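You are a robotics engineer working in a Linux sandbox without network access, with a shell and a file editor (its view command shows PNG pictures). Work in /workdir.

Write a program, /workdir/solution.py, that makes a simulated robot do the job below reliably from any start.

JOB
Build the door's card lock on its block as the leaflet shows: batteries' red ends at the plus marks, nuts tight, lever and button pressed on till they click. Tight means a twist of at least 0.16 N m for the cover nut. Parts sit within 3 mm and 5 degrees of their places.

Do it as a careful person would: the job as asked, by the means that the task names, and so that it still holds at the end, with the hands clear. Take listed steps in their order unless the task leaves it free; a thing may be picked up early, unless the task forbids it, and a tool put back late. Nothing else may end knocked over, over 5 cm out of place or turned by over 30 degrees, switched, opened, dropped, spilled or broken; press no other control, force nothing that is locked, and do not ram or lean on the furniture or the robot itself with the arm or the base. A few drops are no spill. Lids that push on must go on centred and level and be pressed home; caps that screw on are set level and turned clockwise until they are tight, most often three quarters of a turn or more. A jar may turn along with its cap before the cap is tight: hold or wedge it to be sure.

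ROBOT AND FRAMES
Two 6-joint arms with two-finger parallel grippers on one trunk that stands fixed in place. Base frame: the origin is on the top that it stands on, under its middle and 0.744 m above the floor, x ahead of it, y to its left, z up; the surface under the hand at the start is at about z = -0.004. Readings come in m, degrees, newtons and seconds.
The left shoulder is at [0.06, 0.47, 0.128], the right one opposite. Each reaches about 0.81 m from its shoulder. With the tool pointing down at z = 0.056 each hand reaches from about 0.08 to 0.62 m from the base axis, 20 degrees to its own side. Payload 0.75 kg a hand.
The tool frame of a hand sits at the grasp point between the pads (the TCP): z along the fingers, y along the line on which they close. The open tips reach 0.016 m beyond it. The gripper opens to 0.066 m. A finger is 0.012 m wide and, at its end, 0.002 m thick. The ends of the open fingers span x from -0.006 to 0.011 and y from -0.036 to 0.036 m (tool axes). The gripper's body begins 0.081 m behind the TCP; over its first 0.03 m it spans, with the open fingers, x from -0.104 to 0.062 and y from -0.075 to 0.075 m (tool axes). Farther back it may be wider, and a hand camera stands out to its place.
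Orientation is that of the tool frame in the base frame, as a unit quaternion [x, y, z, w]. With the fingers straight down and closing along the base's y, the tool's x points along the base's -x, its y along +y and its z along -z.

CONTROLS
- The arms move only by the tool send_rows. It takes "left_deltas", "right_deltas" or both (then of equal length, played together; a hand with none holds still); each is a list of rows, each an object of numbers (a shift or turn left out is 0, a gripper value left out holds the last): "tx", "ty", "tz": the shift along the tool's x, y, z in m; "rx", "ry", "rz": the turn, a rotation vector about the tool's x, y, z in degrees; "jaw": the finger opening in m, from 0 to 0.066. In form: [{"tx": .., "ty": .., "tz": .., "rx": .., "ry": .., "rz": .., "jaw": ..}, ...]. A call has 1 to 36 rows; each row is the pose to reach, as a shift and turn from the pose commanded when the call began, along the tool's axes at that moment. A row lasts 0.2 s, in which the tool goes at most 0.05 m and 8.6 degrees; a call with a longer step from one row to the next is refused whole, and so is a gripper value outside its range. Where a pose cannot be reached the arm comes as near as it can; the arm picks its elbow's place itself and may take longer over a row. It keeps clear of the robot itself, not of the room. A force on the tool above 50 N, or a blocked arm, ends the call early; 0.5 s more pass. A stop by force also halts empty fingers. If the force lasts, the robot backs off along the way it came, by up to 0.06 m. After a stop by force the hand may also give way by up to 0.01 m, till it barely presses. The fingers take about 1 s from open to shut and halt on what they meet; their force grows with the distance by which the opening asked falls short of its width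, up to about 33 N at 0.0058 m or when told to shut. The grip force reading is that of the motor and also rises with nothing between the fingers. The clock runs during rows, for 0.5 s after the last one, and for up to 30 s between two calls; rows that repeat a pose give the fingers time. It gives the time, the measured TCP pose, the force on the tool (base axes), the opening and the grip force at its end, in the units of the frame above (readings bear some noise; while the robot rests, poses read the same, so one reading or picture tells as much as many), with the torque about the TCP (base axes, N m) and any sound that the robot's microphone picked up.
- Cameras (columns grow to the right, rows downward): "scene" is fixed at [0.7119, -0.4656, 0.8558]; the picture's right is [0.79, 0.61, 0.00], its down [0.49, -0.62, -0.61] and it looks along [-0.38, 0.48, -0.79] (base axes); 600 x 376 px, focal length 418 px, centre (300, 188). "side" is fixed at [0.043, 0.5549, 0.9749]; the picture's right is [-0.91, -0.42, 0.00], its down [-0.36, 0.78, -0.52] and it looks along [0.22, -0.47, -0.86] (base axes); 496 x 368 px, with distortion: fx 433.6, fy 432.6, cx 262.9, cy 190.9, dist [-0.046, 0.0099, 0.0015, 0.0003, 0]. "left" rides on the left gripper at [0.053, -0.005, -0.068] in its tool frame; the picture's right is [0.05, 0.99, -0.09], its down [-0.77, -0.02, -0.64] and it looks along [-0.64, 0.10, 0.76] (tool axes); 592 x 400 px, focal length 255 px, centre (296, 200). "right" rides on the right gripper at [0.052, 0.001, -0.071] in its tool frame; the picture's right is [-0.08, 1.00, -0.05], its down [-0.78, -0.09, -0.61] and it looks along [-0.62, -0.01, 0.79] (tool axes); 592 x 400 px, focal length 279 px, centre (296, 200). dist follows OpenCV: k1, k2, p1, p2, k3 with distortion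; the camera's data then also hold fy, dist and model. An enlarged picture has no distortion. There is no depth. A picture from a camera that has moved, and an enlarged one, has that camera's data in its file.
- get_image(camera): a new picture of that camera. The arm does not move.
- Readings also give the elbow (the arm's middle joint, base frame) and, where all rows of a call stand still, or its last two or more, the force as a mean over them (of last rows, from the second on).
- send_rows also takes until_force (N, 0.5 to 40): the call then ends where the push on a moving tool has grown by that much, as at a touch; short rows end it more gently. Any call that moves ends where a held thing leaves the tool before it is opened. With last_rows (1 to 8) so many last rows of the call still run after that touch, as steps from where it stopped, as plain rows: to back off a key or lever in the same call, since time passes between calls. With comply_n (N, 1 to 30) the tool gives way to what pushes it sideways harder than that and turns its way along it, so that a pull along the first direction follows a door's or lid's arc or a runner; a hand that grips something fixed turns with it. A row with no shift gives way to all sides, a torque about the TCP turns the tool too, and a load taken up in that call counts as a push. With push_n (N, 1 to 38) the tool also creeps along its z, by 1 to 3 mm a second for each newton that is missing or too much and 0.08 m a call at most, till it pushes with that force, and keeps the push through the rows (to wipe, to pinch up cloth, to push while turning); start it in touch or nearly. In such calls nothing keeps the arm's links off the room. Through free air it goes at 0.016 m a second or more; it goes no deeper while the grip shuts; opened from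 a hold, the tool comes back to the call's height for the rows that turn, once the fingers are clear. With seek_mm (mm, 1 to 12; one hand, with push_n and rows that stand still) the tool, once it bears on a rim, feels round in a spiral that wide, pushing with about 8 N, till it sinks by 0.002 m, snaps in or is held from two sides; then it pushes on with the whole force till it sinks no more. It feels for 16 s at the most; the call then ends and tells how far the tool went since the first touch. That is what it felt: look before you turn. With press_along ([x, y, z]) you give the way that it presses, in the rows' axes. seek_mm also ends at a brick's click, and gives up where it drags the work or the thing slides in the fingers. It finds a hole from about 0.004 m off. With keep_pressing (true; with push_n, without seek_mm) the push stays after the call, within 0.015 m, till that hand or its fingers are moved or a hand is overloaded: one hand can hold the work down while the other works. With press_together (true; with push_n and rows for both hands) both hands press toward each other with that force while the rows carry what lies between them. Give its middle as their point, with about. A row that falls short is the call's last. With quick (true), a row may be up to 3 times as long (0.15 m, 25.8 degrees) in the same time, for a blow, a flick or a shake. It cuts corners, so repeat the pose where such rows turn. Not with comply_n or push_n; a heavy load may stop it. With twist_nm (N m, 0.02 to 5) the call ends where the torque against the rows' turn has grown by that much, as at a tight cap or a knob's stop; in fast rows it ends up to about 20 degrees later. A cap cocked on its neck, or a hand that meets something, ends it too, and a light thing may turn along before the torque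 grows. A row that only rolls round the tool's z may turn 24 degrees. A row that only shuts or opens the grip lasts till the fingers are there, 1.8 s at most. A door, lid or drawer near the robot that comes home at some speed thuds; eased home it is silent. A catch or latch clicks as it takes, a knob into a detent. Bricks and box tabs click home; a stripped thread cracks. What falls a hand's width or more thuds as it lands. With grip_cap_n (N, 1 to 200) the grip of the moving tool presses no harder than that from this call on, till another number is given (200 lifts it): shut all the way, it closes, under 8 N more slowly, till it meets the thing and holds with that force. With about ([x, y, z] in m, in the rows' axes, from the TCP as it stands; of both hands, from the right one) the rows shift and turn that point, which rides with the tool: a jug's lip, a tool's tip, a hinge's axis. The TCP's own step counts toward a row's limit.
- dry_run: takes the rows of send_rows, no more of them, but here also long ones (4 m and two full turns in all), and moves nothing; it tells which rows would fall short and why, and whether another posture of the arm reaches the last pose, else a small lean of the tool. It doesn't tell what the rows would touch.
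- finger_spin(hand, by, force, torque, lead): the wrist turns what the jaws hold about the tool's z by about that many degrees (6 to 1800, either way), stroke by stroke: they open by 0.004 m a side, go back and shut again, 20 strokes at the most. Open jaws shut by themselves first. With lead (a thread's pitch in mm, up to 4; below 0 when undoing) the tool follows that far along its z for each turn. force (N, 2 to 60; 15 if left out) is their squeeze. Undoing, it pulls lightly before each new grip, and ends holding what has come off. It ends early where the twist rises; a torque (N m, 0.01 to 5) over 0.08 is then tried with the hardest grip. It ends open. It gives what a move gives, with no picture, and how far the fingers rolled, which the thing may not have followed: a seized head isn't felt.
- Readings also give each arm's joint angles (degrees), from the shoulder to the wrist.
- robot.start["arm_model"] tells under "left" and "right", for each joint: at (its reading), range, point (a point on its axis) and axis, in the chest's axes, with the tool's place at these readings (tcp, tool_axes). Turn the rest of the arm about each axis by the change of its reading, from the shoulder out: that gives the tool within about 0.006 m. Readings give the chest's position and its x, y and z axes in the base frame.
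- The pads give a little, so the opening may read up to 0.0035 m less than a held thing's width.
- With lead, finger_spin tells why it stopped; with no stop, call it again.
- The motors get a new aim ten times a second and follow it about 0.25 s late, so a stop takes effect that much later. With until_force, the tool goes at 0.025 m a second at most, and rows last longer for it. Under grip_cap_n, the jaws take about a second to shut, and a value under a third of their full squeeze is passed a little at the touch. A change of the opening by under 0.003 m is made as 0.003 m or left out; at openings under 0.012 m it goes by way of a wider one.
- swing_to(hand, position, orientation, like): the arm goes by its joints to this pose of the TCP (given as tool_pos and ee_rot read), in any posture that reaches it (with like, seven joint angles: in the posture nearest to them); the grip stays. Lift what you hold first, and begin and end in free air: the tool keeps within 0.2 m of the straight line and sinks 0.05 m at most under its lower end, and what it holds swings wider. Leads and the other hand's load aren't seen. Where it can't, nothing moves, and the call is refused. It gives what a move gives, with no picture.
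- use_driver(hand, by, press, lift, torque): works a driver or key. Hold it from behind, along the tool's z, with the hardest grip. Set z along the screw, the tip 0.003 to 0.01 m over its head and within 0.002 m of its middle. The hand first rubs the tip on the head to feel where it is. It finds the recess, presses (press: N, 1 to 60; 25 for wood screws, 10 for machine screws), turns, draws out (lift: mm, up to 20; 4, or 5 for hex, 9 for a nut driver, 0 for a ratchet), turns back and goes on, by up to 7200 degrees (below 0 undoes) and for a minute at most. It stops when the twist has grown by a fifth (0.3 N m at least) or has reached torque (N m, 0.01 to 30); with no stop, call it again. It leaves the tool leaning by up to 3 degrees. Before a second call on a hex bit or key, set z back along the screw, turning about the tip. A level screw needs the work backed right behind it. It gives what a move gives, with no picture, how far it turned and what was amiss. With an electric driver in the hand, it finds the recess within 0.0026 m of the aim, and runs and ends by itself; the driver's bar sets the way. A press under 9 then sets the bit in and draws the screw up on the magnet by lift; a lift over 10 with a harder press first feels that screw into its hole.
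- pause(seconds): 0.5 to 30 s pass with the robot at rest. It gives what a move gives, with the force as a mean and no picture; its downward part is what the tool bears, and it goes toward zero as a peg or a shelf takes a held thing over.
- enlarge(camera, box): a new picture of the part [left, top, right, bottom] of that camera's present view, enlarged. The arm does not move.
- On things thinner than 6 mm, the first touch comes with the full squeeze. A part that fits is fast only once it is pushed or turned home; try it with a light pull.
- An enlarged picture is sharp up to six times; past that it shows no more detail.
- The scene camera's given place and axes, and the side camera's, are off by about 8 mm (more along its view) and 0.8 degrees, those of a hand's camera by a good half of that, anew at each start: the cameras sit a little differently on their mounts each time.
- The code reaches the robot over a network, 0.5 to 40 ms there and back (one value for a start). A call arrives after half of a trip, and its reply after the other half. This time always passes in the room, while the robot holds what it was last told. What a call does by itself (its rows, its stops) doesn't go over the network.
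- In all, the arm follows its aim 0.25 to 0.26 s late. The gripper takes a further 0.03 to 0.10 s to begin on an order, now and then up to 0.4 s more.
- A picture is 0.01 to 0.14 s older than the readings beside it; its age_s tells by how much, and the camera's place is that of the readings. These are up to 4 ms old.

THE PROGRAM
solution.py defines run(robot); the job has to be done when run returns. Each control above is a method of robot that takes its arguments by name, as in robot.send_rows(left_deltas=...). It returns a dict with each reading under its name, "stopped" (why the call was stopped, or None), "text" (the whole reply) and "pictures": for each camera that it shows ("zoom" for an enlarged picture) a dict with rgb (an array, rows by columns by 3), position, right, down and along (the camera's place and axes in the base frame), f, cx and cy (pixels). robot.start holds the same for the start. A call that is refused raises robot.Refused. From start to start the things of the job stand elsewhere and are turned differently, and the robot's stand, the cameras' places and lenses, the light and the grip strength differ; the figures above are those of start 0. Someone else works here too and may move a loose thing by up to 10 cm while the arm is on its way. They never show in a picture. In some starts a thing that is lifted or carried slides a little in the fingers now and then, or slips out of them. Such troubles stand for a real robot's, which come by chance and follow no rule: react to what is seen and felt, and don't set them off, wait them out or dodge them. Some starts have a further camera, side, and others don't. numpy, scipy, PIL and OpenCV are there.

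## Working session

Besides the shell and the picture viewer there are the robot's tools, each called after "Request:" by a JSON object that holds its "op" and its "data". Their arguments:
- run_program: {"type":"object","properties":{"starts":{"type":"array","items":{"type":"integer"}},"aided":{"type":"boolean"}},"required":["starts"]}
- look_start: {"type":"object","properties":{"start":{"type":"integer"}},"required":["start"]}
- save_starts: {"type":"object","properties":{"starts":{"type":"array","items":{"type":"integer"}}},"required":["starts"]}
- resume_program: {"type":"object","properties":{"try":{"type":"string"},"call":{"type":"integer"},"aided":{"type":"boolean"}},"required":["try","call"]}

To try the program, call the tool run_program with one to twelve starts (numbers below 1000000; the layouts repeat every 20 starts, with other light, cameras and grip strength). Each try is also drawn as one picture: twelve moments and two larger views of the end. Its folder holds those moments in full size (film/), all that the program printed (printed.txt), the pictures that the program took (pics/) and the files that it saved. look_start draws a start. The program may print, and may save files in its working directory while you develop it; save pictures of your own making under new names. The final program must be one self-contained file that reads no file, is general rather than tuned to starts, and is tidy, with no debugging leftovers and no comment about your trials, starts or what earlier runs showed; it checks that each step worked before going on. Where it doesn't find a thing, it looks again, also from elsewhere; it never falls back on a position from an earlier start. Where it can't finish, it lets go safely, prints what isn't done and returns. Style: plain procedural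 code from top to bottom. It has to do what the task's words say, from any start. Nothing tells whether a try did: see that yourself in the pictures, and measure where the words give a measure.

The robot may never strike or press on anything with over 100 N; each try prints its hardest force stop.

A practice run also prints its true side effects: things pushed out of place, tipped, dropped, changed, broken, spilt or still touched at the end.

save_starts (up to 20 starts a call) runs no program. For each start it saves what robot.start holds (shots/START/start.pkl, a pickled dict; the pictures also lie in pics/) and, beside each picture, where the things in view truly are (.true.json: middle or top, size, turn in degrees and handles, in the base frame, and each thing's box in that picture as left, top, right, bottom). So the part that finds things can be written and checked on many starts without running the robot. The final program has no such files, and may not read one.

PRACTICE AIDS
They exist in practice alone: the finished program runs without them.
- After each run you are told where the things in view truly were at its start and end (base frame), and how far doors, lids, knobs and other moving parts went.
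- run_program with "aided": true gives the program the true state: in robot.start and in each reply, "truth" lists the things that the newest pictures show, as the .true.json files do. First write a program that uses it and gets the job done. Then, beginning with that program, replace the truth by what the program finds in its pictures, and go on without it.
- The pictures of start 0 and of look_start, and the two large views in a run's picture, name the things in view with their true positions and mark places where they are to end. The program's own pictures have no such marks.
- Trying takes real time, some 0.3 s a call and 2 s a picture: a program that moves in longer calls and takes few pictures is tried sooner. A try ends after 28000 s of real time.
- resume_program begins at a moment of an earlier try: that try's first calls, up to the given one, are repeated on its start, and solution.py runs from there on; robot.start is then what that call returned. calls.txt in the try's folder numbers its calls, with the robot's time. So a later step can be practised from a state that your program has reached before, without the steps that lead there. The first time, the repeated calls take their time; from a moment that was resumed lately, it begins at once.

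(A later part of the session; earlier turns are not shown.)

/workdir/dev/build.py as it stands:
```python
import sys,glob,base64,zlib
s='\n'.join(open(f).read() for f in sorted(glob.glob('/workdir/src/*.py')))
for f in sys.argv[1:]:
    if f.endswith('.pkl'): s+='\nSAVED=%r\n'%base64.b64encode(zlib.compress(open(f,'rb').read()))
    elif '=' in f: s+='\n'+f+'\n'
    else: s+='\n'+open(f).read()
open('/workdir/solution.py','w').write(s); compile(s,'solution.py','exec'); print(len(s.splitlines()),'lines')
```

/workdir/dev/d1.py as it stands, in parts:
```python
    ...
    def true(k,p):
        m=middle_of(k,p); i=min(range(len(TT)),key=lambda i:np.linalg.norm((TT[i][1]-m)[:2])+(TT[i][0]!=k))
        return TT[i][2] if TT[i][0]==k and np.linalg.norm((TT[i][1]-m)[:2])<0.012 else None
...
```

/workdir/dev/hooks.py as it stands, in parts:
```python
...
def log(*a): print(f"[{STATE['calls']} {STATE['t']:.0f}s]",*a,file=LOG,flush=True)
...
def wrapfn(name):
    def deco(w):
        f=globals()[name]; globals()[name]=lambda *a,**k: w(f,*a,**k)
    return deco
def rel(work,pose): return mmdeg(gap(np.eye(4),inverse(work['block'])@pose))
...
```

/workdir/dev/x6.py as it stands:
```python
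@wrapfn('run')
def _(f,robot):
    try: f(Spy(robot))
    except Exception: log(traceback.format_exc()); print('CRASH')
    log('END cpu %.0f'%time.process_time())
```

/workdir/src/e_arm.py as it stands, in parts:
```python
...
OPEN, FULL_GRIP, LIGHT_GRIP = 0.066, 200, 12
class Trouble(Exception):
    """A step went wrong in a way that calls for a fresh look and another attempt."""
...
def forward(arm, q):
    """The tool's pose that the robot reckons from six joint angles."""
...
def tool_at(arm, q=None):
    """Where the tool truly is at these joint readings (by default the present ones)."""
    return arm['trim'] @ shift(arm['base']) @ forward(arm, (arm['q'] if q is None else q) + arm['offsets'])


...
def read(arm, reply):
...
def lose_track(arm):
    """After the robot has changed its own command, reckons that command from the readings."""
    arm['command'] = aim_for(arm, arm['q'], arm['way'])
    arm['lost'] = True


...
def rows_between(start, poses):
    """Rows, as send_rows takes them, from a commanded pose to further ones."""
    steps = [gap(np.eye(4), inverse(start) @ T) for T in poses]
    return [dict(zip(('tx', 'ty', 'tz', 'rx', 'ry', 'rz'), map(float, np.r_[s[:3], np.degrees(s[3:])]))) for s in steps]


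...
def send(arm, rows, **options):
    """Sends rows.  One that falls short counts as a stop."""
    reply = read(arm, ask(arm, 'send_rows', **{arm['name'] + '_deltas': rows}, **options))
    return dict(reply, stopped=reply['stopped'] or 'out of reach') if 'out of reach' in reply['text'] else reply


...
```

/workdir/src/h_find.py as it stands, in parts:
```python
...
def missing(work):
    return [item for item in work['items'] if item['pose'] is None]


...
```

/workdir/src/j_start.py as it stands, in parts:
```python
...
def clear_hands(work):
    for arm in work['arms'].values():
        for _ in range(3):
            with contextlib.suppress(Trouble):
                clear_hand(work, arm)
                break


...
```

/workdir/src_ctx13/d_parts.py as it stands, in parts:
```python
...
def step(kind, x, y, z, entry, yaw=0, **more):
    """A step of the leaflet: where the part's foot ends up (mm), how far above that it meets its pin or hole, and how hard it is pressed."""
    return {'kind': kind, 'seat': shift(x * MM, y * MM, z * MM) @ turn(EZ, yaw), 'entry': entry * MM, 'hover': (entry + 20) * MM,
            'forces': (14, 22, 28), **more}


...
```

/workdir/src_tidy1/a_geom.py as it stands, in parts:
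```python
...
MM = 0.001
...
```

```bash
cd /workdir && grep -H "slipped" runs/0[45]*/log.txt | cut -c1-220; cat > dev/x7.py <<'EOF'
DROP={'rng':None,'done':[],'armed':False}
@wrapfn('travel')
def _(f,work,arm,goal):
    h=arm['held']; DROP['armed']=bool(h) and not any(h['item'] is i for i in DROP['done'])
    if DROP['armed']:
        DROP['done'].append(h['item']); DROP['armed']=DROP['rng'].random()<CHANCE.get(h['item']['kind'],CHANCE['else'])
    try: return f(work,arm,goal)
    finally: DROP['armed']=False
@wrapfn('drive')
def _(f,arm,aims,**k):
    if not(DROP['armed'] and arm['held'] and len(aims)>4): return f(arm,aims,**k)
    DROP['armed']=False; n=int(DROP['rng'].integers(1,len(aims))); kind=arm['held']['item']['kind']
    if n>28: f(arm,aims[:n-20],**k); aims=aims[n-20:]; n=20
    some=(aims+aims[-1:]*3)[:n+3]; wide=min(arm['opening']+8*MM,OPEN)
    rows=rows_between(forward(arm,arm['command']),[forward(arm,a) for a in some])
    send(arm,[dict(r,jaw=arm['jaw'] if i<n else wide) for i,r in enumerate(rows)]); arm['command']=some[-1]
    log('DROP',kind,'row',n,'of',len(aims),'at',rel(STATE['work'],tool_at(arm)@arm['held']['pose'])[:3].round())
    lose_track(arm); raise Trouble(f'the {kind} was dropped')
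@wrapfn('find_parts')
def _(f,work,*a):
    lost=missing(work); STATE['truths']={}
    try: return f(work,*a)
    finally:
        if a: pickle.dump(STATE['truths'],open(f"truth_{STATE['calls']}.pkl",'wb'))
@wrapfn('new_view')
def _(f,*a):
    STATE.setdefault('truths',{})[STATE['calls']]=STATE['truth']; return f(*a)
@wrapfn('see_through')
def _(f,work,step):
    have=[i['kind'] for i in work['items'] if i['step']]
    if step.get('on') and step['on'] not in have or step['kind'] in('nut','lever','button') and 'cover' not in have: return log('SKIP',step['kind'])
    try: f(work,step)
    except Trouble as e: log('UNRECOVERED',step['kind'],e); print('UNRECOVERED',step['kind']); clear_hands(work)
@wrapfn('run')
def _(f,robot):
    DROP['rng']=np.random.default_rng(int(abs(robot.start['left_tool_pos'][0]*1e4+robot.start['pictures']['left']['rgb'].sum())))
    return f(robot)
CHANCE={'else':0.8,'battery':0.4,'nut':0.5,'cover':0.5,'spindle':0.5,'holder':0.6,'lever':1,'button':1}
EOF
python3 dev/build.py dev/hooks.py dev/x7.py dev/x6.py ATTEMPTS=4; python3 - <<'EOF'
import json,glob
f=sorted(glob.glob('/workdir/shots/0/pics/*.true.json'))[0]
print(f); print(open(f).read()[:1200])
EOF
```

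```text
runs/041_start91/log.txt:[365 648s] TROUBLE the cover slipped out of the fingers ['do_step', 'bring', 'insert', 'come_over', 'travel', 'follow', 'drive']
runs/042_start116/log.txt:[946 1333s] TROUBLE the button slipped out of the fingers ['do_step', 'bring', 'lift_off', 'glide', 'follow', 'drive']
runs/049_start126/log.txt:[820 1308s] TROUBLE the button slipped out of the fingers ['do_step', 'bring', 'put_down', 'travel', 'follow', 'drive']
runs/054_start161/log.txt:[756 1296s] TROUBLE the lever slipped out of the fingers ['do_step', 'bring', 'insert', 'come_over', 'travel', 'follow', 'drive']
runs/055_start167/log.txt:[424 741s] TROUBLE the cover slipped out of the fingers ['do_step', 'bring', 'insert', 'come_over', 'glide', 'follow', 'drive']
runs/055_start175/log.txt:[770 1323s] TROUBLE the lever slipped out of the fingers ['do_step', 'bring', 'lift_off', 'glide', 'follow', 'drive']
runs/055_start178/log.txt:[306 453s] TROUBLE the holder slipped out of the fingers ['do_step', 'bring', 'insert', 'come_over', 'travel', 'follow', 'drive']
2422 lines
/workdir/shots/0/pics/000_left.true.json
{"time_s": 0.0, "things": [{"name": "square spindle", "centre": [0.427, 0.303, 0.041], "size": [0.008, 0.008, 0.068], "yaw": -14.0, "tilt": 0, "foot_top_z": [0.007, 0.075], "box": [374, 126, 403, 154]}, {"name": "spring cassette", "centre": [0.4, 0.454, 0.008], "size": [0.044, 0.044, 0.012], "yaw": -47.0, "tilt": 17, "foot_top_z": [-0.007, 0.023], "box": [460, 93, 490, 125]}, {"name": "clutch wheel", "centre": [0.473, 0.341, 0.013], "size": [0.031, 0.031, 0.012], "yaw": -128.0, "tilt": 0, "foot_top_z": [0.007, 0.019], "box": [382, 147, 405, 167]}, {"name": "bolt bush", "centre": [0.455, 0.377, 0.013], "size": [0.024, 0.024, 0.013], "yaw": 87.0, "tilt": 0, "foot_top_z": [0.007,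 0.02], "box": [408, 137, 427, 154]}, {"name": "lock motor", "centre": [0.33, 0.246, 0.017], "size": [0.022, 0.04, 0.021], "yaw": -178.0, "tilt": 0, "foot_top_z": [0.007, 0.028], "box": [338, 42, 374, 66]}, {"name": "reader circuit", "centre": [0.218, 0.402, 0.015], "size": [0.036, 0.048, 0.017], "yaw": -77.0, "tilt": 0, "foot_top_z": [0.007, 0.024]}, {"name": "battery holder", "centre": [0.241, -0.255, 0.014], "size": [0.076, 0.054, 0.015], "yaw": -178.0, "tilt": 0, "foot_top_z": [0.007, 0.022]}, {"name": "lo
```

Request:
{"op": "run_program", "data": {"starts": [1000,1001,1002,1003,1004,1005,1006,1007,1008,1009,1010,1011], "aided": true}}

```text
start 1000: the program ran to its end; ended at 2870 s after 930 calls; force stops 0; side effects: none; picture: runs/056_start1000/film.png
truly, at the start (base frame, m): square spindle middle [0.427, 0.303, 0.041], turned -14.0 degrees; spring cassette middle [0.4, 0.454, 0.008], turned -47.0 degrees; clutch wheel middle [0.473, 0.341, 0.013], turned -128.0 degrees; bolt bush middle [0.455, 0.377, 0.013], turned 87.0 degrees; lock motor middle [0.33, 0.246, 0.017], turned -178.0 degrees; reader circuit middle [0.218, 0.402, 0.015], turned -77.0 degrees; battery holder middle [0.241, -0.255, 0.014], turned -178.0 degrees; lock battery middle [0.501, -0.234, 0.013], turned 60.0 degrees; lock battery middle [0.326, -0.142, 0.013], turned 176.0 degrees; lock battery middle [0.205, -0.038, 0.013], turned -137.0 degrees; lock cover middle [0.277, 0.041, 0.028], turned 98.0 degrees; cover nut middle [0.321, -0.198, 0.015], turned -21.0 degrees; cover nut middle [0.332, -0.373, 0.005], turned -4.0 degrees; bolt button middle [0.386, -0.377, 0.007], turned 86.0 degrees; lock lever middle [0.168, 0.266, 0.016], turned -59.0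 degrees; lock block middle [0.412, 0.048, 0.049], turned -87.0 degrees
truly, at the end (base frame, m): square spindle middle [0.408, 0.104, 0.067], turned -176.0 degrees; spring cassette middle [0.408, 0.104, 0.059], turned -87.0 degrees; clutch wheel middle [0.407, 0.104, 0.071], turned 4.0 degrees; bolt bush middle [0.406, 0.149, 0.059], turned 26.0 degrees; lock motor middle [0.352, 0.289, 0.018], turned 6.0 degrees; reader circuit middle [0.414, 0.023, 0.061], turned -87.0 degrees; battery holder middle [0.307, -0.16, 0.023], turned 86.0 degrees; lock battery middle [0.501, -0.234, 0.013], turned 60.0 degrees; lock battery middle [0.326, -0.141, 0.014], turned 176.0 degrees; lock battery middle [0.205, -0.038, 0.013], turned -137.0 degrees; lock cover middle [0.32, 0.039, 0.066], turned -132.0 degrees; cover nut middle [0.321, -0.2, 0.015], turned -20.0 degrees; cover nut middle [0.332, -0.373, 0.005], turned -4.0 degrees; bolt button middle [0.386, -0.377, 0.007], turned 86.0 degrees; lock lever middle [0.168, 0.266, 0.016], turned -59.0 degrees; lock block middle [0.412, 0.048, 0.049], turned -87.0 degrees
Once more: the bush was dropped.
Once more: the wheel was dropped.
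Once more: the motor was dropped.
Once more: the motor is not where it was.
Once more: the motor is not where it was.
UNRECOVERED motor
Once more: the circuit was dropped.
Once more: the circuit is not where it was.
Once more: the circuit is not where it was.
Once more: the holder was dropped.
Once more: the holder is not where it was.
Once more: no holder was found.
UNRECOVERED holder
Once more: the cover was dropped.
Once more: no cover was found.
Once more: no cover was found.
UNRECOVERED cover
The lock is built.

start 1001: the program ran to its end; ended at 3142 s after 1497 calls; force stops 0; side effects: none; picture: runs/056_start1001/film.png
truly, at the start (base frame, m): square spindle middle [0.451, 0.321, 0.042], turned 107.0 degrees; spring cassette middle [0.513, 0.464, 0.012], turned 121.0 degrees; clutch wheel middle [0.294, 0.283, 0.014], turned -170.0 degrees; bolt bush middle [0.441, 0.482, 0.003], turned -70.0 degrees; lock motor middle [0.182, 0.155, 0.018], turned -21.0 degrees; reader circuit middle [0.312, 0.426, 0.016], turned 65.0 degrees; battery holder middle [0.465, -0.264, 0.015], turned 29.0 degrees; lock battery middle [0.424, -0.212, 0.015], turned -168.0 degrees; lock battery middle [0.378, -0.17, 0.015], turned 96.0 degrees; lock battery middle [0.19, -0.142, 0.015], turned 34.0 degrees; lock cover middle [0.26, 0.078, 0.029], turned 92.0 degrees; cover nut middle [0.284, -0.213, 0.016], turned 179.0 degrees; cover nut middle [0.314, -0.337, 0.005], turned -169.0 degrees; bolt button middle [0.379, -0.275, 0.019], turned -173.0 degrees; lock lever middle [0.226, 0.348, 0.026], turned 179.0 degrees; lock block middle [0.398, 0.081, 0.05], turned -91.0 degrees
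truly, at the end (base frame, m): square spindle middle [0.4, 0.136, 0.068], turned -1.0 degrees; spring cassette middle [0.4, 0.135, 0.06], turned -91.0 degrees; clutch wheel middle [0.516, 0.126, 0.012], turned -103.0 degrees; bolt bush middle [0.4, 0.183, 0.06], turned -51.0 degrees; lock motor middle [0.398, 0.093, 0.064], turned 91.0 degrees; reader circuit middle [0.398, 0.057, 0.062], turned -90.0 degrees; battery holder middle [0.196, 0.001, 0.015], turned 90.0 degrees; lock battery middle [0.178, 0.002, 0.018], turned 90.0 degrees; lock battery middle [0.196, 0.001, 0.02], turned -90.0 degrees; lock battery middle [0.241, -0.123, 0.015], turned -91.0 degrees; lock cover middle [0.399, 0.081, 0.073], turned -91.0 degrees; cover nut middle [0.397, -0.055, 0.091], turned -75.0 degrees; cover nut middle [0.4, 0.217, 0.091], turned -110.0 degrees; bolt button middle [0.368, -0.194, 0.019], turned 169.0 degrees; lock lever middle [0.283, 0.229, 0.024], turned 46.0 degrees; lock block middle [0.399, 0.081, 0.05], turned -91.0 degrees
Once more: the cassette was dropped.
Once more: the bush is not where it was.
Once more: the bush was dropped.
Once more: the wheel is not where it was.
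Once more: the wheel was dropped.
Once more: the wheel is not where it was.
UNRECOVERED wheel
Once more: the circuit was dropped.
Once more: the holder was dropped.
Once more: the battery was dropped.
Once more: the battery is not in the fingers as it should be.
Once more: the battery is not in the fingers as it should be.
UNRECOVERED battery
Once more: the battery is not in the fingers as it should be.
Once more: the battery can't be put down as it is held.
Once more: the lock can't be made out.
UNRECOVERED battery
Once more: the cover was dropped.
Once more: the nut was dropped.
Once more: the nut was dropped.
Once more: the lever was dropped.
Once more: the lever is not where it was.
Once more: the lever is not where it was.
UNRECOVERED lever
Once more: the button was dropped.
Once more: no hand can take the button as it lies.
Once more: no hand can take the button as it lies.
UNRECOVERED button
The lock is built.

start 1002: the program ran to its end; ended at 1738 s after 971 calls; force stops 0; side effects: none; picture: runs/056_start1002/film.png
truly, at the start (base frame, m): square spindle middle [0.431, 0.19, 0.038], turned -87.0 degrees; spring cassette middle [0.281, 0.296, 0.01], turned -85.0 degrees; clutch wheel middle [0.314, 0.163, 0.01], turned 20.0 degrees; bolt bush middle [0.364, 0.32, 0.01], turned -162.0 degrees; lock motor middle [0.291, 0.226, 0.014], turned -49.0 degrees; reader circuit middle [0.475, 0.291, 0.012], turned -127.0 degrees; battery holder middle [0.458, -0.395, 0.011], turned -132.0 degrees; lock battery middle [0.224, -0.371, 0.011], turned -169.0 degrees; lock battery middle [0.37, -0.332, 0.011], turned 3.0 degrees; lock battery middle [0.259, -0.241, 0.011], turned 20.0 degrees; lock cover middle [0.255, -0.065, 0.025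], turned 94.0 degrees; cover nut middle [0.288, -0.302, 0.012], turned 133.0 degrees; cover nut middle [0.342, -0.408, 0.012], turned -128.0 degrees; bolt button middle [0.373, -0.39, 0.015], turned 91.0 degrees; lock lever middle [0.19, 0.175, 0.016], turned 31.0 degrees; lock block middle [0.4, -0.054, 0.046], turned -86.0 degrees
truly, at the end (base frame, m): square spindle middle [0.432, 0.189, 0.038], turned -87.0 degrees; spring cassette middle [0.281, 0.296, 0.01], turned -85.0 degrees; clutch wheel middle [0.314, 0.163, 0.01], turned 20.0 degrees; bolt bush middle [0.393, 0.047, 0.056], turned -160.0 degrees; lock motor middle [0.399, -0.043, 0.06], turned 93.0 degrees; reader circuit middle [0.5, -0.009, 0.012], turned -92.0 degrees; battery holder middle [0.132, -0.027, 0.0], turned -86.0 degrees; lock battery middle [0.224, -0.373, 0.011], turned -169.0 degrees; lock battery middle [0.37, -0.333, 0.011], turned 3.0 degrees; lock battery middle [0.26, -0.242, 0.011], turned 20.0 degrees; lock cover middle [0.399, -0.054, 0.069], turned -86.0 degrees; cover nut middle [0.39, 0.081, 0.087], turned -109.0 degrees; cover nut middle [0.408, -0.19, 0.087], turned -95.0 degrees; bolt button middle [0.392, 0.047, 0.091], turned 40.0 degrees; lock lever middle [0.19, 0.174, 0.016], turned 31.0 degrees; lock block middle [0.399, -0.054, 0.046], turned -86.0 degrees
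Once more: the spindle is not where it was.
Once more: the spindle is not where it was.
Once more: the spindle has moved.
UNRECOVERED spindle
Once more: the motor was dropped.
Once more: the circuit was dropped.
Once more: the circuit is not where it was.
Once more: the circuit is not where it was.
UNRECOVERED circuit
Once more: the holder was dropped.
Once more: there is no clear way for the hand.
Once more: there is no clear way for the hand.
UNRECOVERED holder
Once more: the nut slipped out of the fingers.
Once more: the nut was dropped.
Once more: the button was dropped.
Once more: the button is not where it was.
The lock is built.

start 1003: the program ran to its end; ended at 2617 s after 986 calls; force stops 0; side effects: none; picture: runs/056_start1003/film.png
truly, at the start (base frame, m): square spindle middle [0.491, 0.265, 0.042], turned -142.0 degrees; spring cassette middle [0.468, 0.403, 0.014], turned -66.0 degrees; clutch wheel middle [0.439, 0.253, 0.014], turned -142.0 degrees; bolt bush middle [0.391, 0.447, 0.004], turned 37.0 degrees; lock motor middle [0.226, 0.204, 0.019], turned -9.0 degrees; reader circuit middle [0.376, 0.368, 0.017], turned 168.0 degrees; battery holder middle [0.253, -0.353, 0.012], turned -5.0 degrees; lock battery middle [0.451, -0.208, 0.015], turned 24.0 degrees; lock battery middle [0.166, -0.178, 0.015], turned 93.0 degrees; lock battery middle [0.244, -0.137, 0.015], turned 105.0 degrees; lock cover middle [0.269, 0.05, 0.029], turned 83.0 degrees; cover nut middle [0.244, -0.203, 0.017], turned 76.0 degrees; cover nut middle [0.284, -0.276, 0.017], turned 143.0 degrees; bolt button middle [0.376, -0.252, 0.02], turned 48.0 degrees; lock lever middle [0.24, 0.323, 0.017], turned -110.0 degrees; lock block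 middle [0.413, 0.032, 0.05], turned -97.0 degrees
truly, at the end (base frame, m): square spindle middle [0.423, 0.117, 0.058], turned -58.0 degrees; spring cassette middle [0.468, 0.403, 0.014], turned -66.0 degrees; clutch wheel middle [0.439, 0.253, 0.014], turned -142.0 degrees; bolt bush middle [0.45, 0.227, 0.019], turned 69.0 degrees; lock motor middle [0.328, 0.096, 0.019], turned 100.0 degrees; reader circuit middle [0.409, 0.009, 0.063], turned -97.0 degrees; battery holder middle [0.402, -0.053, 0.062], turned -97.0 degrees; lock battery middle [0.512, -0.081, 0.004], turned -97.0 degrees; lock battery middle [0.42, -0.055, 0.064], turned -97.0 degrees; lock battery middle [0.244, -0.137, 0.015], turned 105.0 degrees; lock cover middle [0.311, 0.053, 0.06], turned -134.0 degrees; cover nut middle [0.244, -0.203, 0.017], turned 76.0 degrees; cover nut middle [0.284, -0.276, 0.017], turned 143.0 degrees; bolt button middle [0.376, -0.252, 0.02], turned 48.0 degrees; lock lever middle [0.24, 0.323, 0.017], turned -110.0 degrees; door lock work board middle [0.353, 0.04, 0.014], turned -97.0 degrees
Once more: the spindle was dropped.
Once more: the spindle is not in the fingers as it should be.
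Once more: the spindle has moved.
UNRECOVERED spindle
Once more: the bush was dropped.
Once more: no hand can take the bush as it lies.
Once more: no hand can take the bush as it lies.
UNRECOVERED bush
Once more: the motor was dropped.
Once more: the motor is not where it was.
Once more: the motor is not where it was.
UNRECOVERED motor
Once more: the holder was dropped.
Once more: the battery was dropped.
Once more: no hand can take the battery as it lies.
Once more: the battery is not in the fingers as it should be.
Once more: the battery is not in the fingers as it should be.
UNRECOVERED battery
Once more: the battery is not in the fingers as it should be.
Once more: the battery is not where it was.
Once more: the battery is not in the fingers as it should be.
UNRECOVERED battery
Once more: the cover was dropped.
Once more: no cover was found.
Once more: no cover was found.
UNRECOVERED cover
The lock is built.

start 1004: the program ran to its end; ended at 2839 s after 1126 calls; force stops 1, the hardest at 58 N; side effects: none; picture: runs/056_start1004/film.png
truly, at the start (base frame, m): square spindle middle [0.466, 0.234, 0.043], turned -15.0 degrees; spring cassette middle [0.436, 0.4, 0.01], turned 122.0 degrees; clutch wheel middle [0.393, 0.27, 0.015], turned 34.0 degrees; bolt bush middle [0.364, -0.316, 0.016], turned -170.0 degrees; lock motor middle [0.205, 0.12, 0.02], turned -166.0 degrees; reader circuit middle [0.293, 0.372, 0.018], turned -52.0 degrees; battery holder middle [0.241, -0.355, 0.017], turned -127.0 degrees; lock battery middle [0.25, -0.288, 0.016], turned 154.0 degrees; lock battery middle [0.542, -0.245, 0.016], turned 174.0 degrees; lock battery middle [0.262, -0.238, 0.016], turned 36.0 degrees; lock cover middle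 [0.285, -0.016, 0.03], turned 93.0 degrees; cover nut middle [0.372, -0.365, 0.018], turned -133.0 degrees; cover nut middle [0.458, 0.307, 0.018], turned 153.0 degrees; bolt button middle [0.407, -0.425, 0.01], turned 6.0 degrees; lock lever middle [0.269, 0.24, 0.022], turned 75.0 degrees; lock block middle [0.43, -0.008, 0.052], turned -87.0 degrees
truly, at the end (base frame, m): square spindle middle [0.427, 0.047, 0.069], turned 1.0 degrees; spring cassette middle [0.427, 0.047, 0.061], turned 3.0 degrees; clutch wheel middle [0.427, 0.047, 0.073], turned -180.0 degrees; bolt bush middle [0.545, 0.013, 0.011], turned -39.0 degrees; lock motor middle [0.429, 0.003, 0.066], turned -87.0 degrees; reader circuit middle [0.431, -0.032, 0.064], turned -87.0 degrees; battery holder middle [0.194, 0.003, 0.016], turned -88.0 degrees; lock battery middle [0.211, 0.003, 0.023], turned -90.0 degrees; lock battery middle [0.229, -0.091, 0.016], turned -87.0 degrees; lock battery middle [0.176, -0.006, 0.023], turned -88.0 degrees; lock cover middle [0.265, -0.053, 0.038], turned 123.0 degrees; cover nut middle [0.372, -0.365, 0.018], turned -133.0 degrees; cover nut middle [0.458, 0.307, 0.018], turned 153.0 degrees; bolt button middle [0.407, -0.425, 0.01], turned 6.0 degrees; lock lever middle [0.269, 0.24, 0.022], turned 75.0 degrees
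Once more: the cassette was dropped.
Once more: the bush was dropped.
Once more: the bush is not where it was.
Once more: the bush is not where it was.
UNRECOVERED bush
Once more: the wheel was dropped.
Once more: the motor was dropped.
Once more: the circuit was dropped.
Once more: the holder was dropped.
Once more: the battery was dropped.
Once more: the battery is not in the fingers as it should be.
Once more: the lock can't be made out.
UNRECOVERED battery
Once more: the lock can't be made out.
Once more: the battery is not where it was.
Once more: the battery was dropped.
UNRECOVERED battery
Once more: the lock can't be made out.
Once more: the lock can't be made out.
Once more: the lock can't be made out.
UNRECOVERED battery
Once more: the cover was dropped.
Once more: the cover is not where it was.
Once more: the cover is not where it was.
UNRECOVERED cover
The lock is built.

start 1005: the program ran to its end; ended at 2615 s after 1954 calls; force stops 0; side effects: none; picture: runs/056_start1005/film.png
truly, at the start (base frame, m): square spindle middle [0.447, 0.348, 0.038], turned 7.0 degrees; spring cassette middle [0.399, 0.474, 0.01], turned -90.0 degrees; clutch wheel middle [0.35, 0.352, 0.01], turned -31.0 degrees; bolt bush middle [0.294, -0.179, 0.01], turned -94.0 degrees; lock motor middle [0.442, 0.389, 0.014], turned -136.0 degrees; reader circuit middle [0.204, 0.482, 0.012], turned 58.0 degrees; battery holder middle [0.243, -0.258, 0.011], turned -41.0 degrees; lock battery middle [0.216, -0.096, 0.01], turned 104.0 degrees; lock battery middle [0.225, -0.182, 0.01], turned 94.0 degrees; lock battery middle [0.475, -0.147, 0.01], turned 132.0 degrees; lock cover middle [0.232, 0.127, 0.025], turned 89.0 degrees; cover nut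 middle [0.475, 0.441, 0.012], turned 114.0 degrees; cover nut middle [0.267, -0.103, 0.012], turned 96.0 degrees; bolt button middle [0.314, -0.25, 0.015], turned -128.0 degrees; lock lever middle [0.185, 0.358, 0.013], turned -55.0 degrees; lock block middle [0.393, 0.109, 0.046], turned -91.0 degrees
truly, at the end (base frame, m): square spindle middle [0.486, 0.213, 0.008], turned -107.0 degrees; spring cassette middle [0.399, 0.474, 0.01], turned -90.0 degrees; clutch wheel middle [0.35, 0.352, 0.01], turned -31.0 degrees; bolt bush middle [0.395, 0.211, 0.056], turned 14.0 degrees; lock motor middle [0.404, 0.168, 0.061], turned 5.0 degrees; reader circuit middle [0.213, 0.492, 0.012], turned 66.0 degrees; battery holder middle [0.391, 0.021, 0.057], turned -92.0 degrees; lock battery middle [0.391, 0.021, 0.059], turned 89.0 degrees; lock battery middle [0.409, 0.02, 0.059], turned -92.0 degrees; lock battery middle [0.373, 0.021, 0.06], turned -92.0 degrees; lock cover middle [0.393, 0.108, 0.069], turned -91.0 degrees; cover nut middle [0.396, 0.244, 0.087], turned 6.0 degrees; cover nut middle [0.39, -0.027, 0.087], turned -23.0 degrees; bolt button middle [0.395, 0.211, 0.09], turned 176.0 degrees; lock lever middle [0.186, 0.358, 0.013], turned -55.0 degrees; lock block middle [0.393, 0.109, 0.046], turned -91.0 degrees
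Once more: no spindle was found.
Once more: no spindle was found.
Once more: no spindle was found.
UNRECOVERED spindle
Once more: the bush was dropped.
Once more: the motor was dropped.
Once more: the motor is not where it was.
Once more: the motor is not where it was.
UNRECOVERED motor
Once more: the circuit was dropped.
Once more: the circuit is not in the fingers as it should be.
Once more: the circuit is not in the fingers as it should be.
UNRECOVERED circuit
Once more: the holder was dropped.
Once more: the battery was dropped.
Once more: the battery was dropped.
Once more: the battery slipped out of the fingers.
Once more: the cover slipped out of the fingers.
Once more: the nut was dropped.
Once more: the button was dropped.
Once more: no hand can take the button as it lies.
Once more: the button is not where it was.
The lock is built.

start 1006: the program ran to its end; ended at 2125 s after 1213 calls; force stops 0; side effects: none; picture: runs/056_start1006/film.png
truly, at the start (base frame, m): square spindle middle [0.424, 0.245, 0.042], turned -22.0 degrees; spring cassette middle [0.488, 0.381, 0.014], turned -26.0 degrees; clutch wheel middle [0.15, 0.048, 0.014], turned -68.0 degrees; bolt bush middle [0.411, 0.391, 0.015], turned -125.0 degrees; lock motor middle [0.267, 0.221, 0.019], turned 160.0 degrees; reader circuit middle [0.323, 0.359, 0.017], turned -38.0 degrees; battery holder middle [0.352, -0.418, 0.01], turned -31.0 degrees; lock battery middle [0.129, -0.179, 0.015], turned 122.0 degrees; lock battery middle [0.479, -0.328, 0.004], turned 23.0 degrees; lock battery middle [0.281, -0.265, 0.015], turned 146.0 degrees; lock cover middle [0.213, 0.019, 0.029], turned 86.0 degrees; cover nut middle [0.188, -0.226, 0.017], turned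 -101.0 degrees; cover nut middle [0.135, -0.304, 0.017], turned -46.0 degrees; bolt button middle [0.238, -0.403, 0.01], turned -34.0 degrees; lock lever middle [0.185, 0.314, 0.021], turned 60.0 degrees; lock block middle [0.358, 0.009, 0.051], turned -94.0 degrees
truly, at the end (base frame, m): square spindle middle [0.362, 0.065, 0.068], turned 84.0 degrees; spring cassette middle [0.362, 0.065, 0.06], turned 81.0 degrees; clutch wheel middle [0.362, 0.065, 0.072], turned 174.0 degrees; bolt bush middle [0.365, 0.112, 0.061], turned -145.0 degrees; lock motor middle [0.359, 0.022, 0.065], turned 86.0 degrees; battery holder middle [0.353, -0.077, 0.062], turned -94.0 degrees; lock battery middle [0.336, -0.075, 0.064], turned -94.0 degrees; lock battery middle [0.371, -0.078, 0.064], turned -94.0 degrees; lock battery middle [0.354, -0.076, 0.064], turned 86.0 degrees; lock cover middle [0.358, 0.011, 0.073], turned -94.0 degrees; cover nut middle [0.367, 0.146, 0.092], turned -111.0 degrees; cover nut middle [0.349, -0.126, 0.092], turned 136.0 degrees; bolt button middle [0.365, 0.112, 0.095], turned -94.0 degrees; lock lever middle [0.207, 0.169, 0.024], turned 161.0 degrees
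Once more: the spindle was dropped.
Once more: the cassette was dropped.
Once more: the cassette slipped out of the fingers.
Once more: the bush was dropped.
Once more: the wheel was dropped.
Once more: the circuit was dropped.
Once more: the lever was dropped.
Once more: the lever is not where it was.
Once more: the lever is not where it was.
UNRECOVERED lever
Once more: the button was dropped.
The lock is built.

start 1007: the program ran to its end; ended at 2197 s after 653 calls; force stops 0; side effects: none; picture: runs/056_start1007/film.png
truly, at the start (base frame, m): square spindle middle [0.408, 0.261, 0.041], turned -76.0 degrees; spring cassette middle [0.396, 0.409, 0.013], turned -23.0 degrees; clutch wheel middle [0.348, 0.243, 0.013], turned 64.0 degrees; bolt bush middle [0.475, 0.368, 0.013], turned 82.0 degrees; lock motor middle [0.291, 0.207, 0.017], turned 172.0 degrees; reader circuit middle [0.237, 0.415, 0.014], turned 10.0 degrees; battery holder middle [0.333, -0.389, 0.011], turned 66.0 degrees; lock battery middle [0.166, -0.17, 0.014], turned -45.0 degrees; lock battery middle [0.22, -0.177, 0.014], turned -65.0 degrees; lock battery middle [0.073, -0.056, 0.003], turned -92.0 degrees; lock cover middle [0.25, 0.02, 0.028], turned 93.0 degrees; cover nut middle [0.291, -0.155, 0.015], turned -120.0 degrees; cover nut middle [0.187, -0.339, 0.015], turned 10.0 degrees; bolt button middle [0.359, -0.31, 0.018], turned -30.0 degrees; lock lever middle [0.17, 0.271, 0.023], turned 169.0 degrees; lock block middle [0.382, 0.02, 0.049], turned -90.0 degrees
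truly, at the end (base frame, m): square spindle middle [0.382, 0.075, 0.067], turned 180.0 degrees; spring cassette middle [0.381, 0.075, 0.059], turned 0.0 degrees; clutch wheel middle [0.381, 0.075, 0.071], turned -3.0 degrees; bolt bush middle [0.381, 0.123, 0.059], turned -32.0 degrees; lock motor middle [0.382, 0.033, 0.063], turned -90.0 degrees; reader circuit middle [0.381, -0.004, 0.061], turned -90.0 degrees; battery holder middle [0.382, -0.066, 0.06], turned -91.0 degrees; lock battery middle [0.382, -0.065, 0.063], turned 89.0 degrees; lock battery middle [0.4, -0.066, 0.063], turned -91.0 degrees; lock battery middle [0.364, -0.066, 0.063], turned -91.0 degrees; lock cover middle [0.266, 0.02, 0.06], turned 138.0 degrees; cover nut middle [0.291, -0.155, 0.015], turned -120.0 degrees; cover nut middle [0.187, -0.339, 0.015], turned 10.0 degrees; bolt button middle [0.359, -0.31, 0.018], turned -30.0 degrees; lock lever middle [0.17, 0.271, 0.023], turned 169.0 degrees
Once more: the cassette was dropped.
Once more: the bush was dropped.
Once more: the wheel was dropped.
Once more: the motor was dropped.
Once more: the battery was dropped.
Once more: the cover was dropped.
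Once more: the cover is not where it was.
Once more: no cover was found.
UNRECOVERED cover
The lock is built.

start 1008: the program ran to its end; ended at 2628 s after 915 calls; force stops 0; side effects: none; picture: runs/056_start1008/film.png
truly, at the start (base frame, m): square spindle middle [0.452, 0.278, 0.038], turned -93.0 degrees; spring cassette middle [0.496, 0.417, 0.01], turned -135.0 degrees; clutch wheel middle [0.276, 0.306, 0.01], turned 127.0 degrees; bolt bush middle [0.182, 0.243, 0.01], turned -139.0 degrees; lock motor middle [0.177, 0.183, 0.014], turned -111.0 degrees; reader circuit middle [0.408, 0.379, 0.012], turned -123.0 degrees; battery holder middle [0.393, -0.294, 0.011], turned -117.0 degrees; lock battery middle [0.474, -0.269, 0.011], turned -104.0 degrees; lock battery middle [0.206, -0.153, 0.011], turned 49.0 degrees; lock battery middle [0.403, -0.2, 0.011], turned -69.0 degrees; lock cover middle [0.26, 0.036, 0.025], turned 86.0 degrees; cover nut middle [0.296, -0.219, 0.012], turned -41.0 degrees; cover nut middle [0.299, -0.279, 0.012], turned 153.0 degrees; bolt button middle [0.309, -0.371, 0.004], turned 34.0 degrees; lock lever middle [0.229, 0.313, 0.022], turned 177.0 degrees; lock block middle [0.391, 0.041, 0.046], turned -93.0 degrees
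truly, at the end (base frame, m): square spindle middle [0.372, 0.117, 0.054], turned 98.0 degrees; spring cassette middle [0.496, 0.417, 0.01], turned -135.0 degrees; clutch wheel middle [0.276, 0.306, 0.01], turned 127.0 degrees; bolt bush middle [0.396, 0.142, 0.056], turned -9.0 degrees; lock motor middle [0.066, 0.046, 0.004], turned 114.0 degrees; reader circuit middle [0.389, 0.017, 0.058], turned -93.0 degrees; battery holder middle [0.388, -0.046, 0.057], turned -93.0 degrees; lock battery middle [0.406, -0.046, 0.06], turned -93.0 degrees; lock battery middle [0.37, -0.044, 0.059], turned -93.0 degrees; lock battery middle [0.388, -0.045, 0.06], turned 87.0 degrees; lock cover middle [0.298, 0.048, 0.057], turned -125.0 degrees; cover nut middle [0.296, -0.219, 0.012], turned -41.0 degrees; cover nut middle [0.299, -0.279, 0.012], turned 153.0 degrees; bolt button middle [0.309, -0.371, 0.004], turned 34.0 degrees; lock lever middle [0.229, 0.313, 0.022], turned 177.0 degrees; door lock work board middle [0.331, 0.044, 0.009], turned -93.0 degrees
Once more: the spindle was dropped.
Once more: no hand can take the spindle as it lies.
Once more: no hand can take the spindle as it lies.
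UNRECOVERED spindle
Once more: the bush was dropped.
Once more: the motor was dropped.
Once more: the motor is not where it was.
Once more: the motor is not where it was.
UNRECOVERED motor
Once more: the circuit was dropped.
Once more: the holder was dropped.
Once more: the cover was dropped.
Once more: the cover is not where it was.
Once more: the cover is not where it was.
UNRECOVERED cover
The lock is built.

start 1009: the program ran to its end; ended at 3007 s after 1853 calls; force stops 0; side effects: none; picture: runs/056_start1009/film.png
truly, at the start (base frame, m): square spindle middle [0.467, 0.308, 0.041], turned 20.0 degrees; spring cassette middle [0.418, 0.448, 0.013], turned -69.0 degrees; clutch wheel middle [0.42, 0.322, 0.013], turned 23.0 degrees; bolt bush middle [0.302, -0.198, 0.014], turned 135.0 degrees; lock motor middle [0.322, 0.277, 0.018], turned -156.0 degrees; reader circuit middle [0.301, 0.367, 0.016], turned 110.0 degrees; battery holder middle [0.414, -0.24, 0.015], turned 3.0 degrees; lock battery middle [0.51, -0.086, 0.014], turned 96.0 degrees; lock battery middle [0.608, -0.199, 0.003], turned -85.0 degrees; lock battery middle [0.36, -0.137, 0.014], turned 151.0 degrees; lock cover middle [0.254, -0.062, 0.028], turned 84.0 degrees; cover nut middle [0.323, 0.451, 0.016], turned 77.0 degrees; cover nut middle [0.322, -0.234, 0.016], turned -130.0 degrees; bolt button middle [0.365, -0.313, 0.019], turned 125.0 degrees; lock lever middle [0.245, 0.179, 0.02], turned 94.0 degrees; lock block middle [0.424, 0.067, 0.05], turned -88.0 degrees
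truly, at the end (base frame, m): square spindle middle [0.421, 0.122, 0.067], turned -88.0 degrees; spring cassette middle [0.421, 0.122, 0.059], turned 92.0 degrees; clutch wheel middle [0.422, 0.123, 0.071], turned 2.0 degrees; bolt bush middle [0.42, 0.17, 0.06], turned 69.0 degrees; lock motor middle [0.422, 0.079, 0.064], turned -88.0 degrees; reader circuit middle [0.34, 0.02, 0.016], turned -163.0 degrees; battery holder middle [0.426, -0.019, 0.061], turned -88.0 degrees; lock battery middle [0.408, -0.019, 0.063], turned -87.0 degrees; lock battery middle [0.539, -0.031, 0.003], turned -88.0 degrees; lock battery middle [0.426, -0.019, 0.063], turned 93.0 degrees; lock cover middle [0.424, 0.068, 0.072], turned -88.0 degrees; cover nut middle [0.419, 0.203, 0.091], turned 8.0 degrees; cover nut middle [0.427, -0.069, 0.091], turned -60.0 degrees; bolt button middle [0.42, 0.169, 0.094], turned 173.0 degrees; lock lever middle [0.382, 0.121, 0.101], turned -88.0 degrees; door lock work board middle [0.364, 0.065, 0.013], turned -88.0 degrees
Once more: the bush was dropped.
Once more: the wheel was dropped.
Once more: the wheel is not where it was.
Once more: the wheel is not where it was.
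UNRECOVERED wheel
Once more: the motor was dropped.
Once more: the circuit was dropped.
Once more: the circuit is not where it was.
Once more: the circuit is not where it was.
UNRECOVERED circuit
Once more: the holder was dropped.
Once more: the battery was dropped.
Once more: the battery was dropped.
Once more: the battery is not where it was.
UNRECOVERED battery
Once more: the battery is not in the fingers as it should be.
Once more: the battery was dropped.
Once more: the battery has moved.
Once more: the battery is not where it was.
Once more: the cover was dropped.
Once more: the nut was dropped.
Once more: the lever was dropped.
Once more: the button was dropped.
Once more: the button is not where it was.
The lock is built.

start 1010: the program ran to its end; ended at 2138 s after 1177 calls; force stops 0; side effects: none; picture: runs/056_start1010/film.png
truly, at the start (base frame, m): square spindle middle [0.473, 0.269, 0.044], turned 165.0 degrees; spring cassette middle [0.485, 0.414, 0.016], turned -139.0 degrees; clutch wheel middle [0.369, 0.249, 0.016], turned -95.0 degrees; bolt bush middle [0.184, 0.269, 0.005], turned -51.0 degrees; lock motor middle [0.297, 0.278, 0.02], turned -139.0 degrees; reader circuit middle [0.383, 0.426, 0.015], turned -147.0 degrees; battery holder middle [0.48, -0.377, 0.014], turned 57.0 degrees; lock battery middle [0.288, -0.271, 0.017], turned -128.0 degrees; lock battery middle [0.506, -0.218, 0.017], turned 22.0 degrees; lock battery middle [0.419, -0.24, 0.017], turned -39.0 degrees; lock cover middle [0.304, 0.045, 0.031], turned -77.0 degrees; cover nut middle [0.355, -0.176, 0.018], turned -74.0 degrees; cover nut middle [0.31, -0.328, 0.018], turned -51.0 degrees; bolt button middle [0.36, -0.312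, 0.021], turned -105.0 degrees; lock lever middle [0.243, 0.301, 0.028], turned -178.0 degrees; door lock work board middle [0.373, 0.025, 0.015], turned -88.0 degrees
truly, at the end (base frame, m): square spindle middle [0.431, 0.082, 0.07], turned -177.0 degrees; spring cassette middle [0.431, 0.082, 0.062], turned -88.0 degrees; clutch wheel middle [0.431, 0.082, 0.074], turned 3.0 degrees; bolt bush middle [0.429, 0.129, 0.062], turned 162.0 degrees; lock motor middle [0.433, 0.038, 0.066], turned -88.0 degrees; battery holder middle [0.437, -0.06, 0.063], turned -88.0 degrees; lock battery middle [0.454, -0.059, 0.066], turned -88.0 degrees; lock battery middle [0.418, -0.06, 0.066], turned -88.0 degrees; lock battery middle [0.437, -0.06, 0.066], turned 92.0 degrees; lock cover middle [0.432, 0.028, 0.075], turned -88.0 degrees; cover nut middle [0.438, -0.109, 0.093], turned 103.0 degrees; cover nut middle [0.428, 0.163, 0.093], turned -108.0 degrees; bolt button middle [0.429, 0.129, 0.097], turned 165.0 degrees; lock lever middle [0.392, 0.08, 0.103], turned -88.0 degrees
Once more: the bush was dropped.
Once more: the wheel was dropped.
Once more: the motor was dropped.
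Once more: the circuit was dropped.
Once more: the holder was dropped.
Once more: the cover was dropped.
Once more: the nut was dropped.
Once more: the nut was dropped.
Once more: the nut slipped out of the fingers.
Once more: the lever slipped out of the fingers.
Once more: the lever was dropped.
Once more: the button was dropped.
The lock is built.

start 1011: the program ran to its end; ended at 1460 s after 803 calls; force stops 0; side effects: wj cell on the floor; picture: runs/056_start1011/film.png
truly, at the start (base frame, m): square spindle middle [0.488, 0.298, 0.039], turned 14.0 degrees; spring cassette middle [0.539, 0.332, 0.011], turned 100.0 degrees; clutch wheel middle [0.421, 0.44, 0.011], turned 124.0 degrees; bolt bush middle [0.541, 0.406, 0.012], turned 62.0 degrees; lock motor middle [0.301, 0.315, 0.016], turned 85.0 degrees; reader circuit middle [0.48, 0.431, 0.014], turned -128.0 degrees; battery holder middle [0.401, -0.358, 0.007], turned 15.0 degrees; lock battery middle [0.504, -0.225, 0.012], turned 55.0 degrees; lock battery middle [0.403, -0.182, 0.012], turned -94.0 degrees; lock battery middle [0.34, -0.139, 0.012], turned 13.0 degrees; lock cover middle [0.261, 0.106, 0.026], turned -96.0 degrees; cover nut middle [0.256, -0.143, 0.014], turned 22.0 degrees; cover nut middle [0.314, -0.294, 0.014], turned -2.0 degrees; bolt button middle [0.36, -0.235, 0.017], turned -46.0 degrees; lock lever middle [0.225, 0.315, 0.009], turned 124.0 degrees; lock block middle [0.421, 0.063, 0.048], turned -94.0 degrees
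truly, at the end (base frame, m): square spindle middle [0.488, 0.299, 0.039], turned 13.0 degrees; spring cassette middle [0.539, 0.332, 0.011], turned 100.0 degrees; clutch wheel middle [0.421, 0.44, 0.011], turned 124.0 degrees; bolt bush middle [0.429, 0.164, 0.058], turned 0.0 degrees; lock motor middle [0.421, 0.075, 0.062], turned -94.0 degrees; reader circuit middle [0.42, 0.039, 0.06], turned -94.0 degrees; battery holder middle [0.415, -0.024, 0.059], turned -95.0 degrees; lock battery middle [0.433, -0.026, 0.061], turned -95.0 degrees; lock battery middle [-1.088, 0.099, -0.739], turned 160.0 degrees; lock battery middle [0.34, -0.139, 0.012], turned 13.0 degrees; lock cover middle [0.264, 0.074, 0.026], turned -88.0 degrees; cover nut middle [0.256, -0.143, 0.014], turned 22.0 degrees; cover nut middle [0.314, -0.294, 0.014], turned -2.0 degrees; bolt button middle [0.36, -0.235, 0.017], turned -46.0 degrees; lock lever middle [0.225, 0.315, 0.009], turned 124.0 degrees; door lock work board middle [0.361, 0.067, 0.011], turned -94.0 degrees
Once more: no hand can take the spindle as it lies.
Once more: no hand can take the spindle as it lies.
Once more: the spindle is not where it was.
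UNRECOVERED spindle
Once more: the bush was dropped.
Once more: the battery was dropped.
Once more: the battery is not in the fingers as it should be.
Once more: the battery is not in the fingers as it should be.
UNRECOVERED battery
Once more: the battery is not in the fingers as it should be.
Once more: the battery is not in the fingers as it should be.
Once more: the battery is not in the fingers as it should be.
UNRECOVERED battery
Once more: the cover was dropped.
Once more: the cover is not where it was.
Once more: the cover is not where it was.
UNRECOVERED cover
The lock is built.
```

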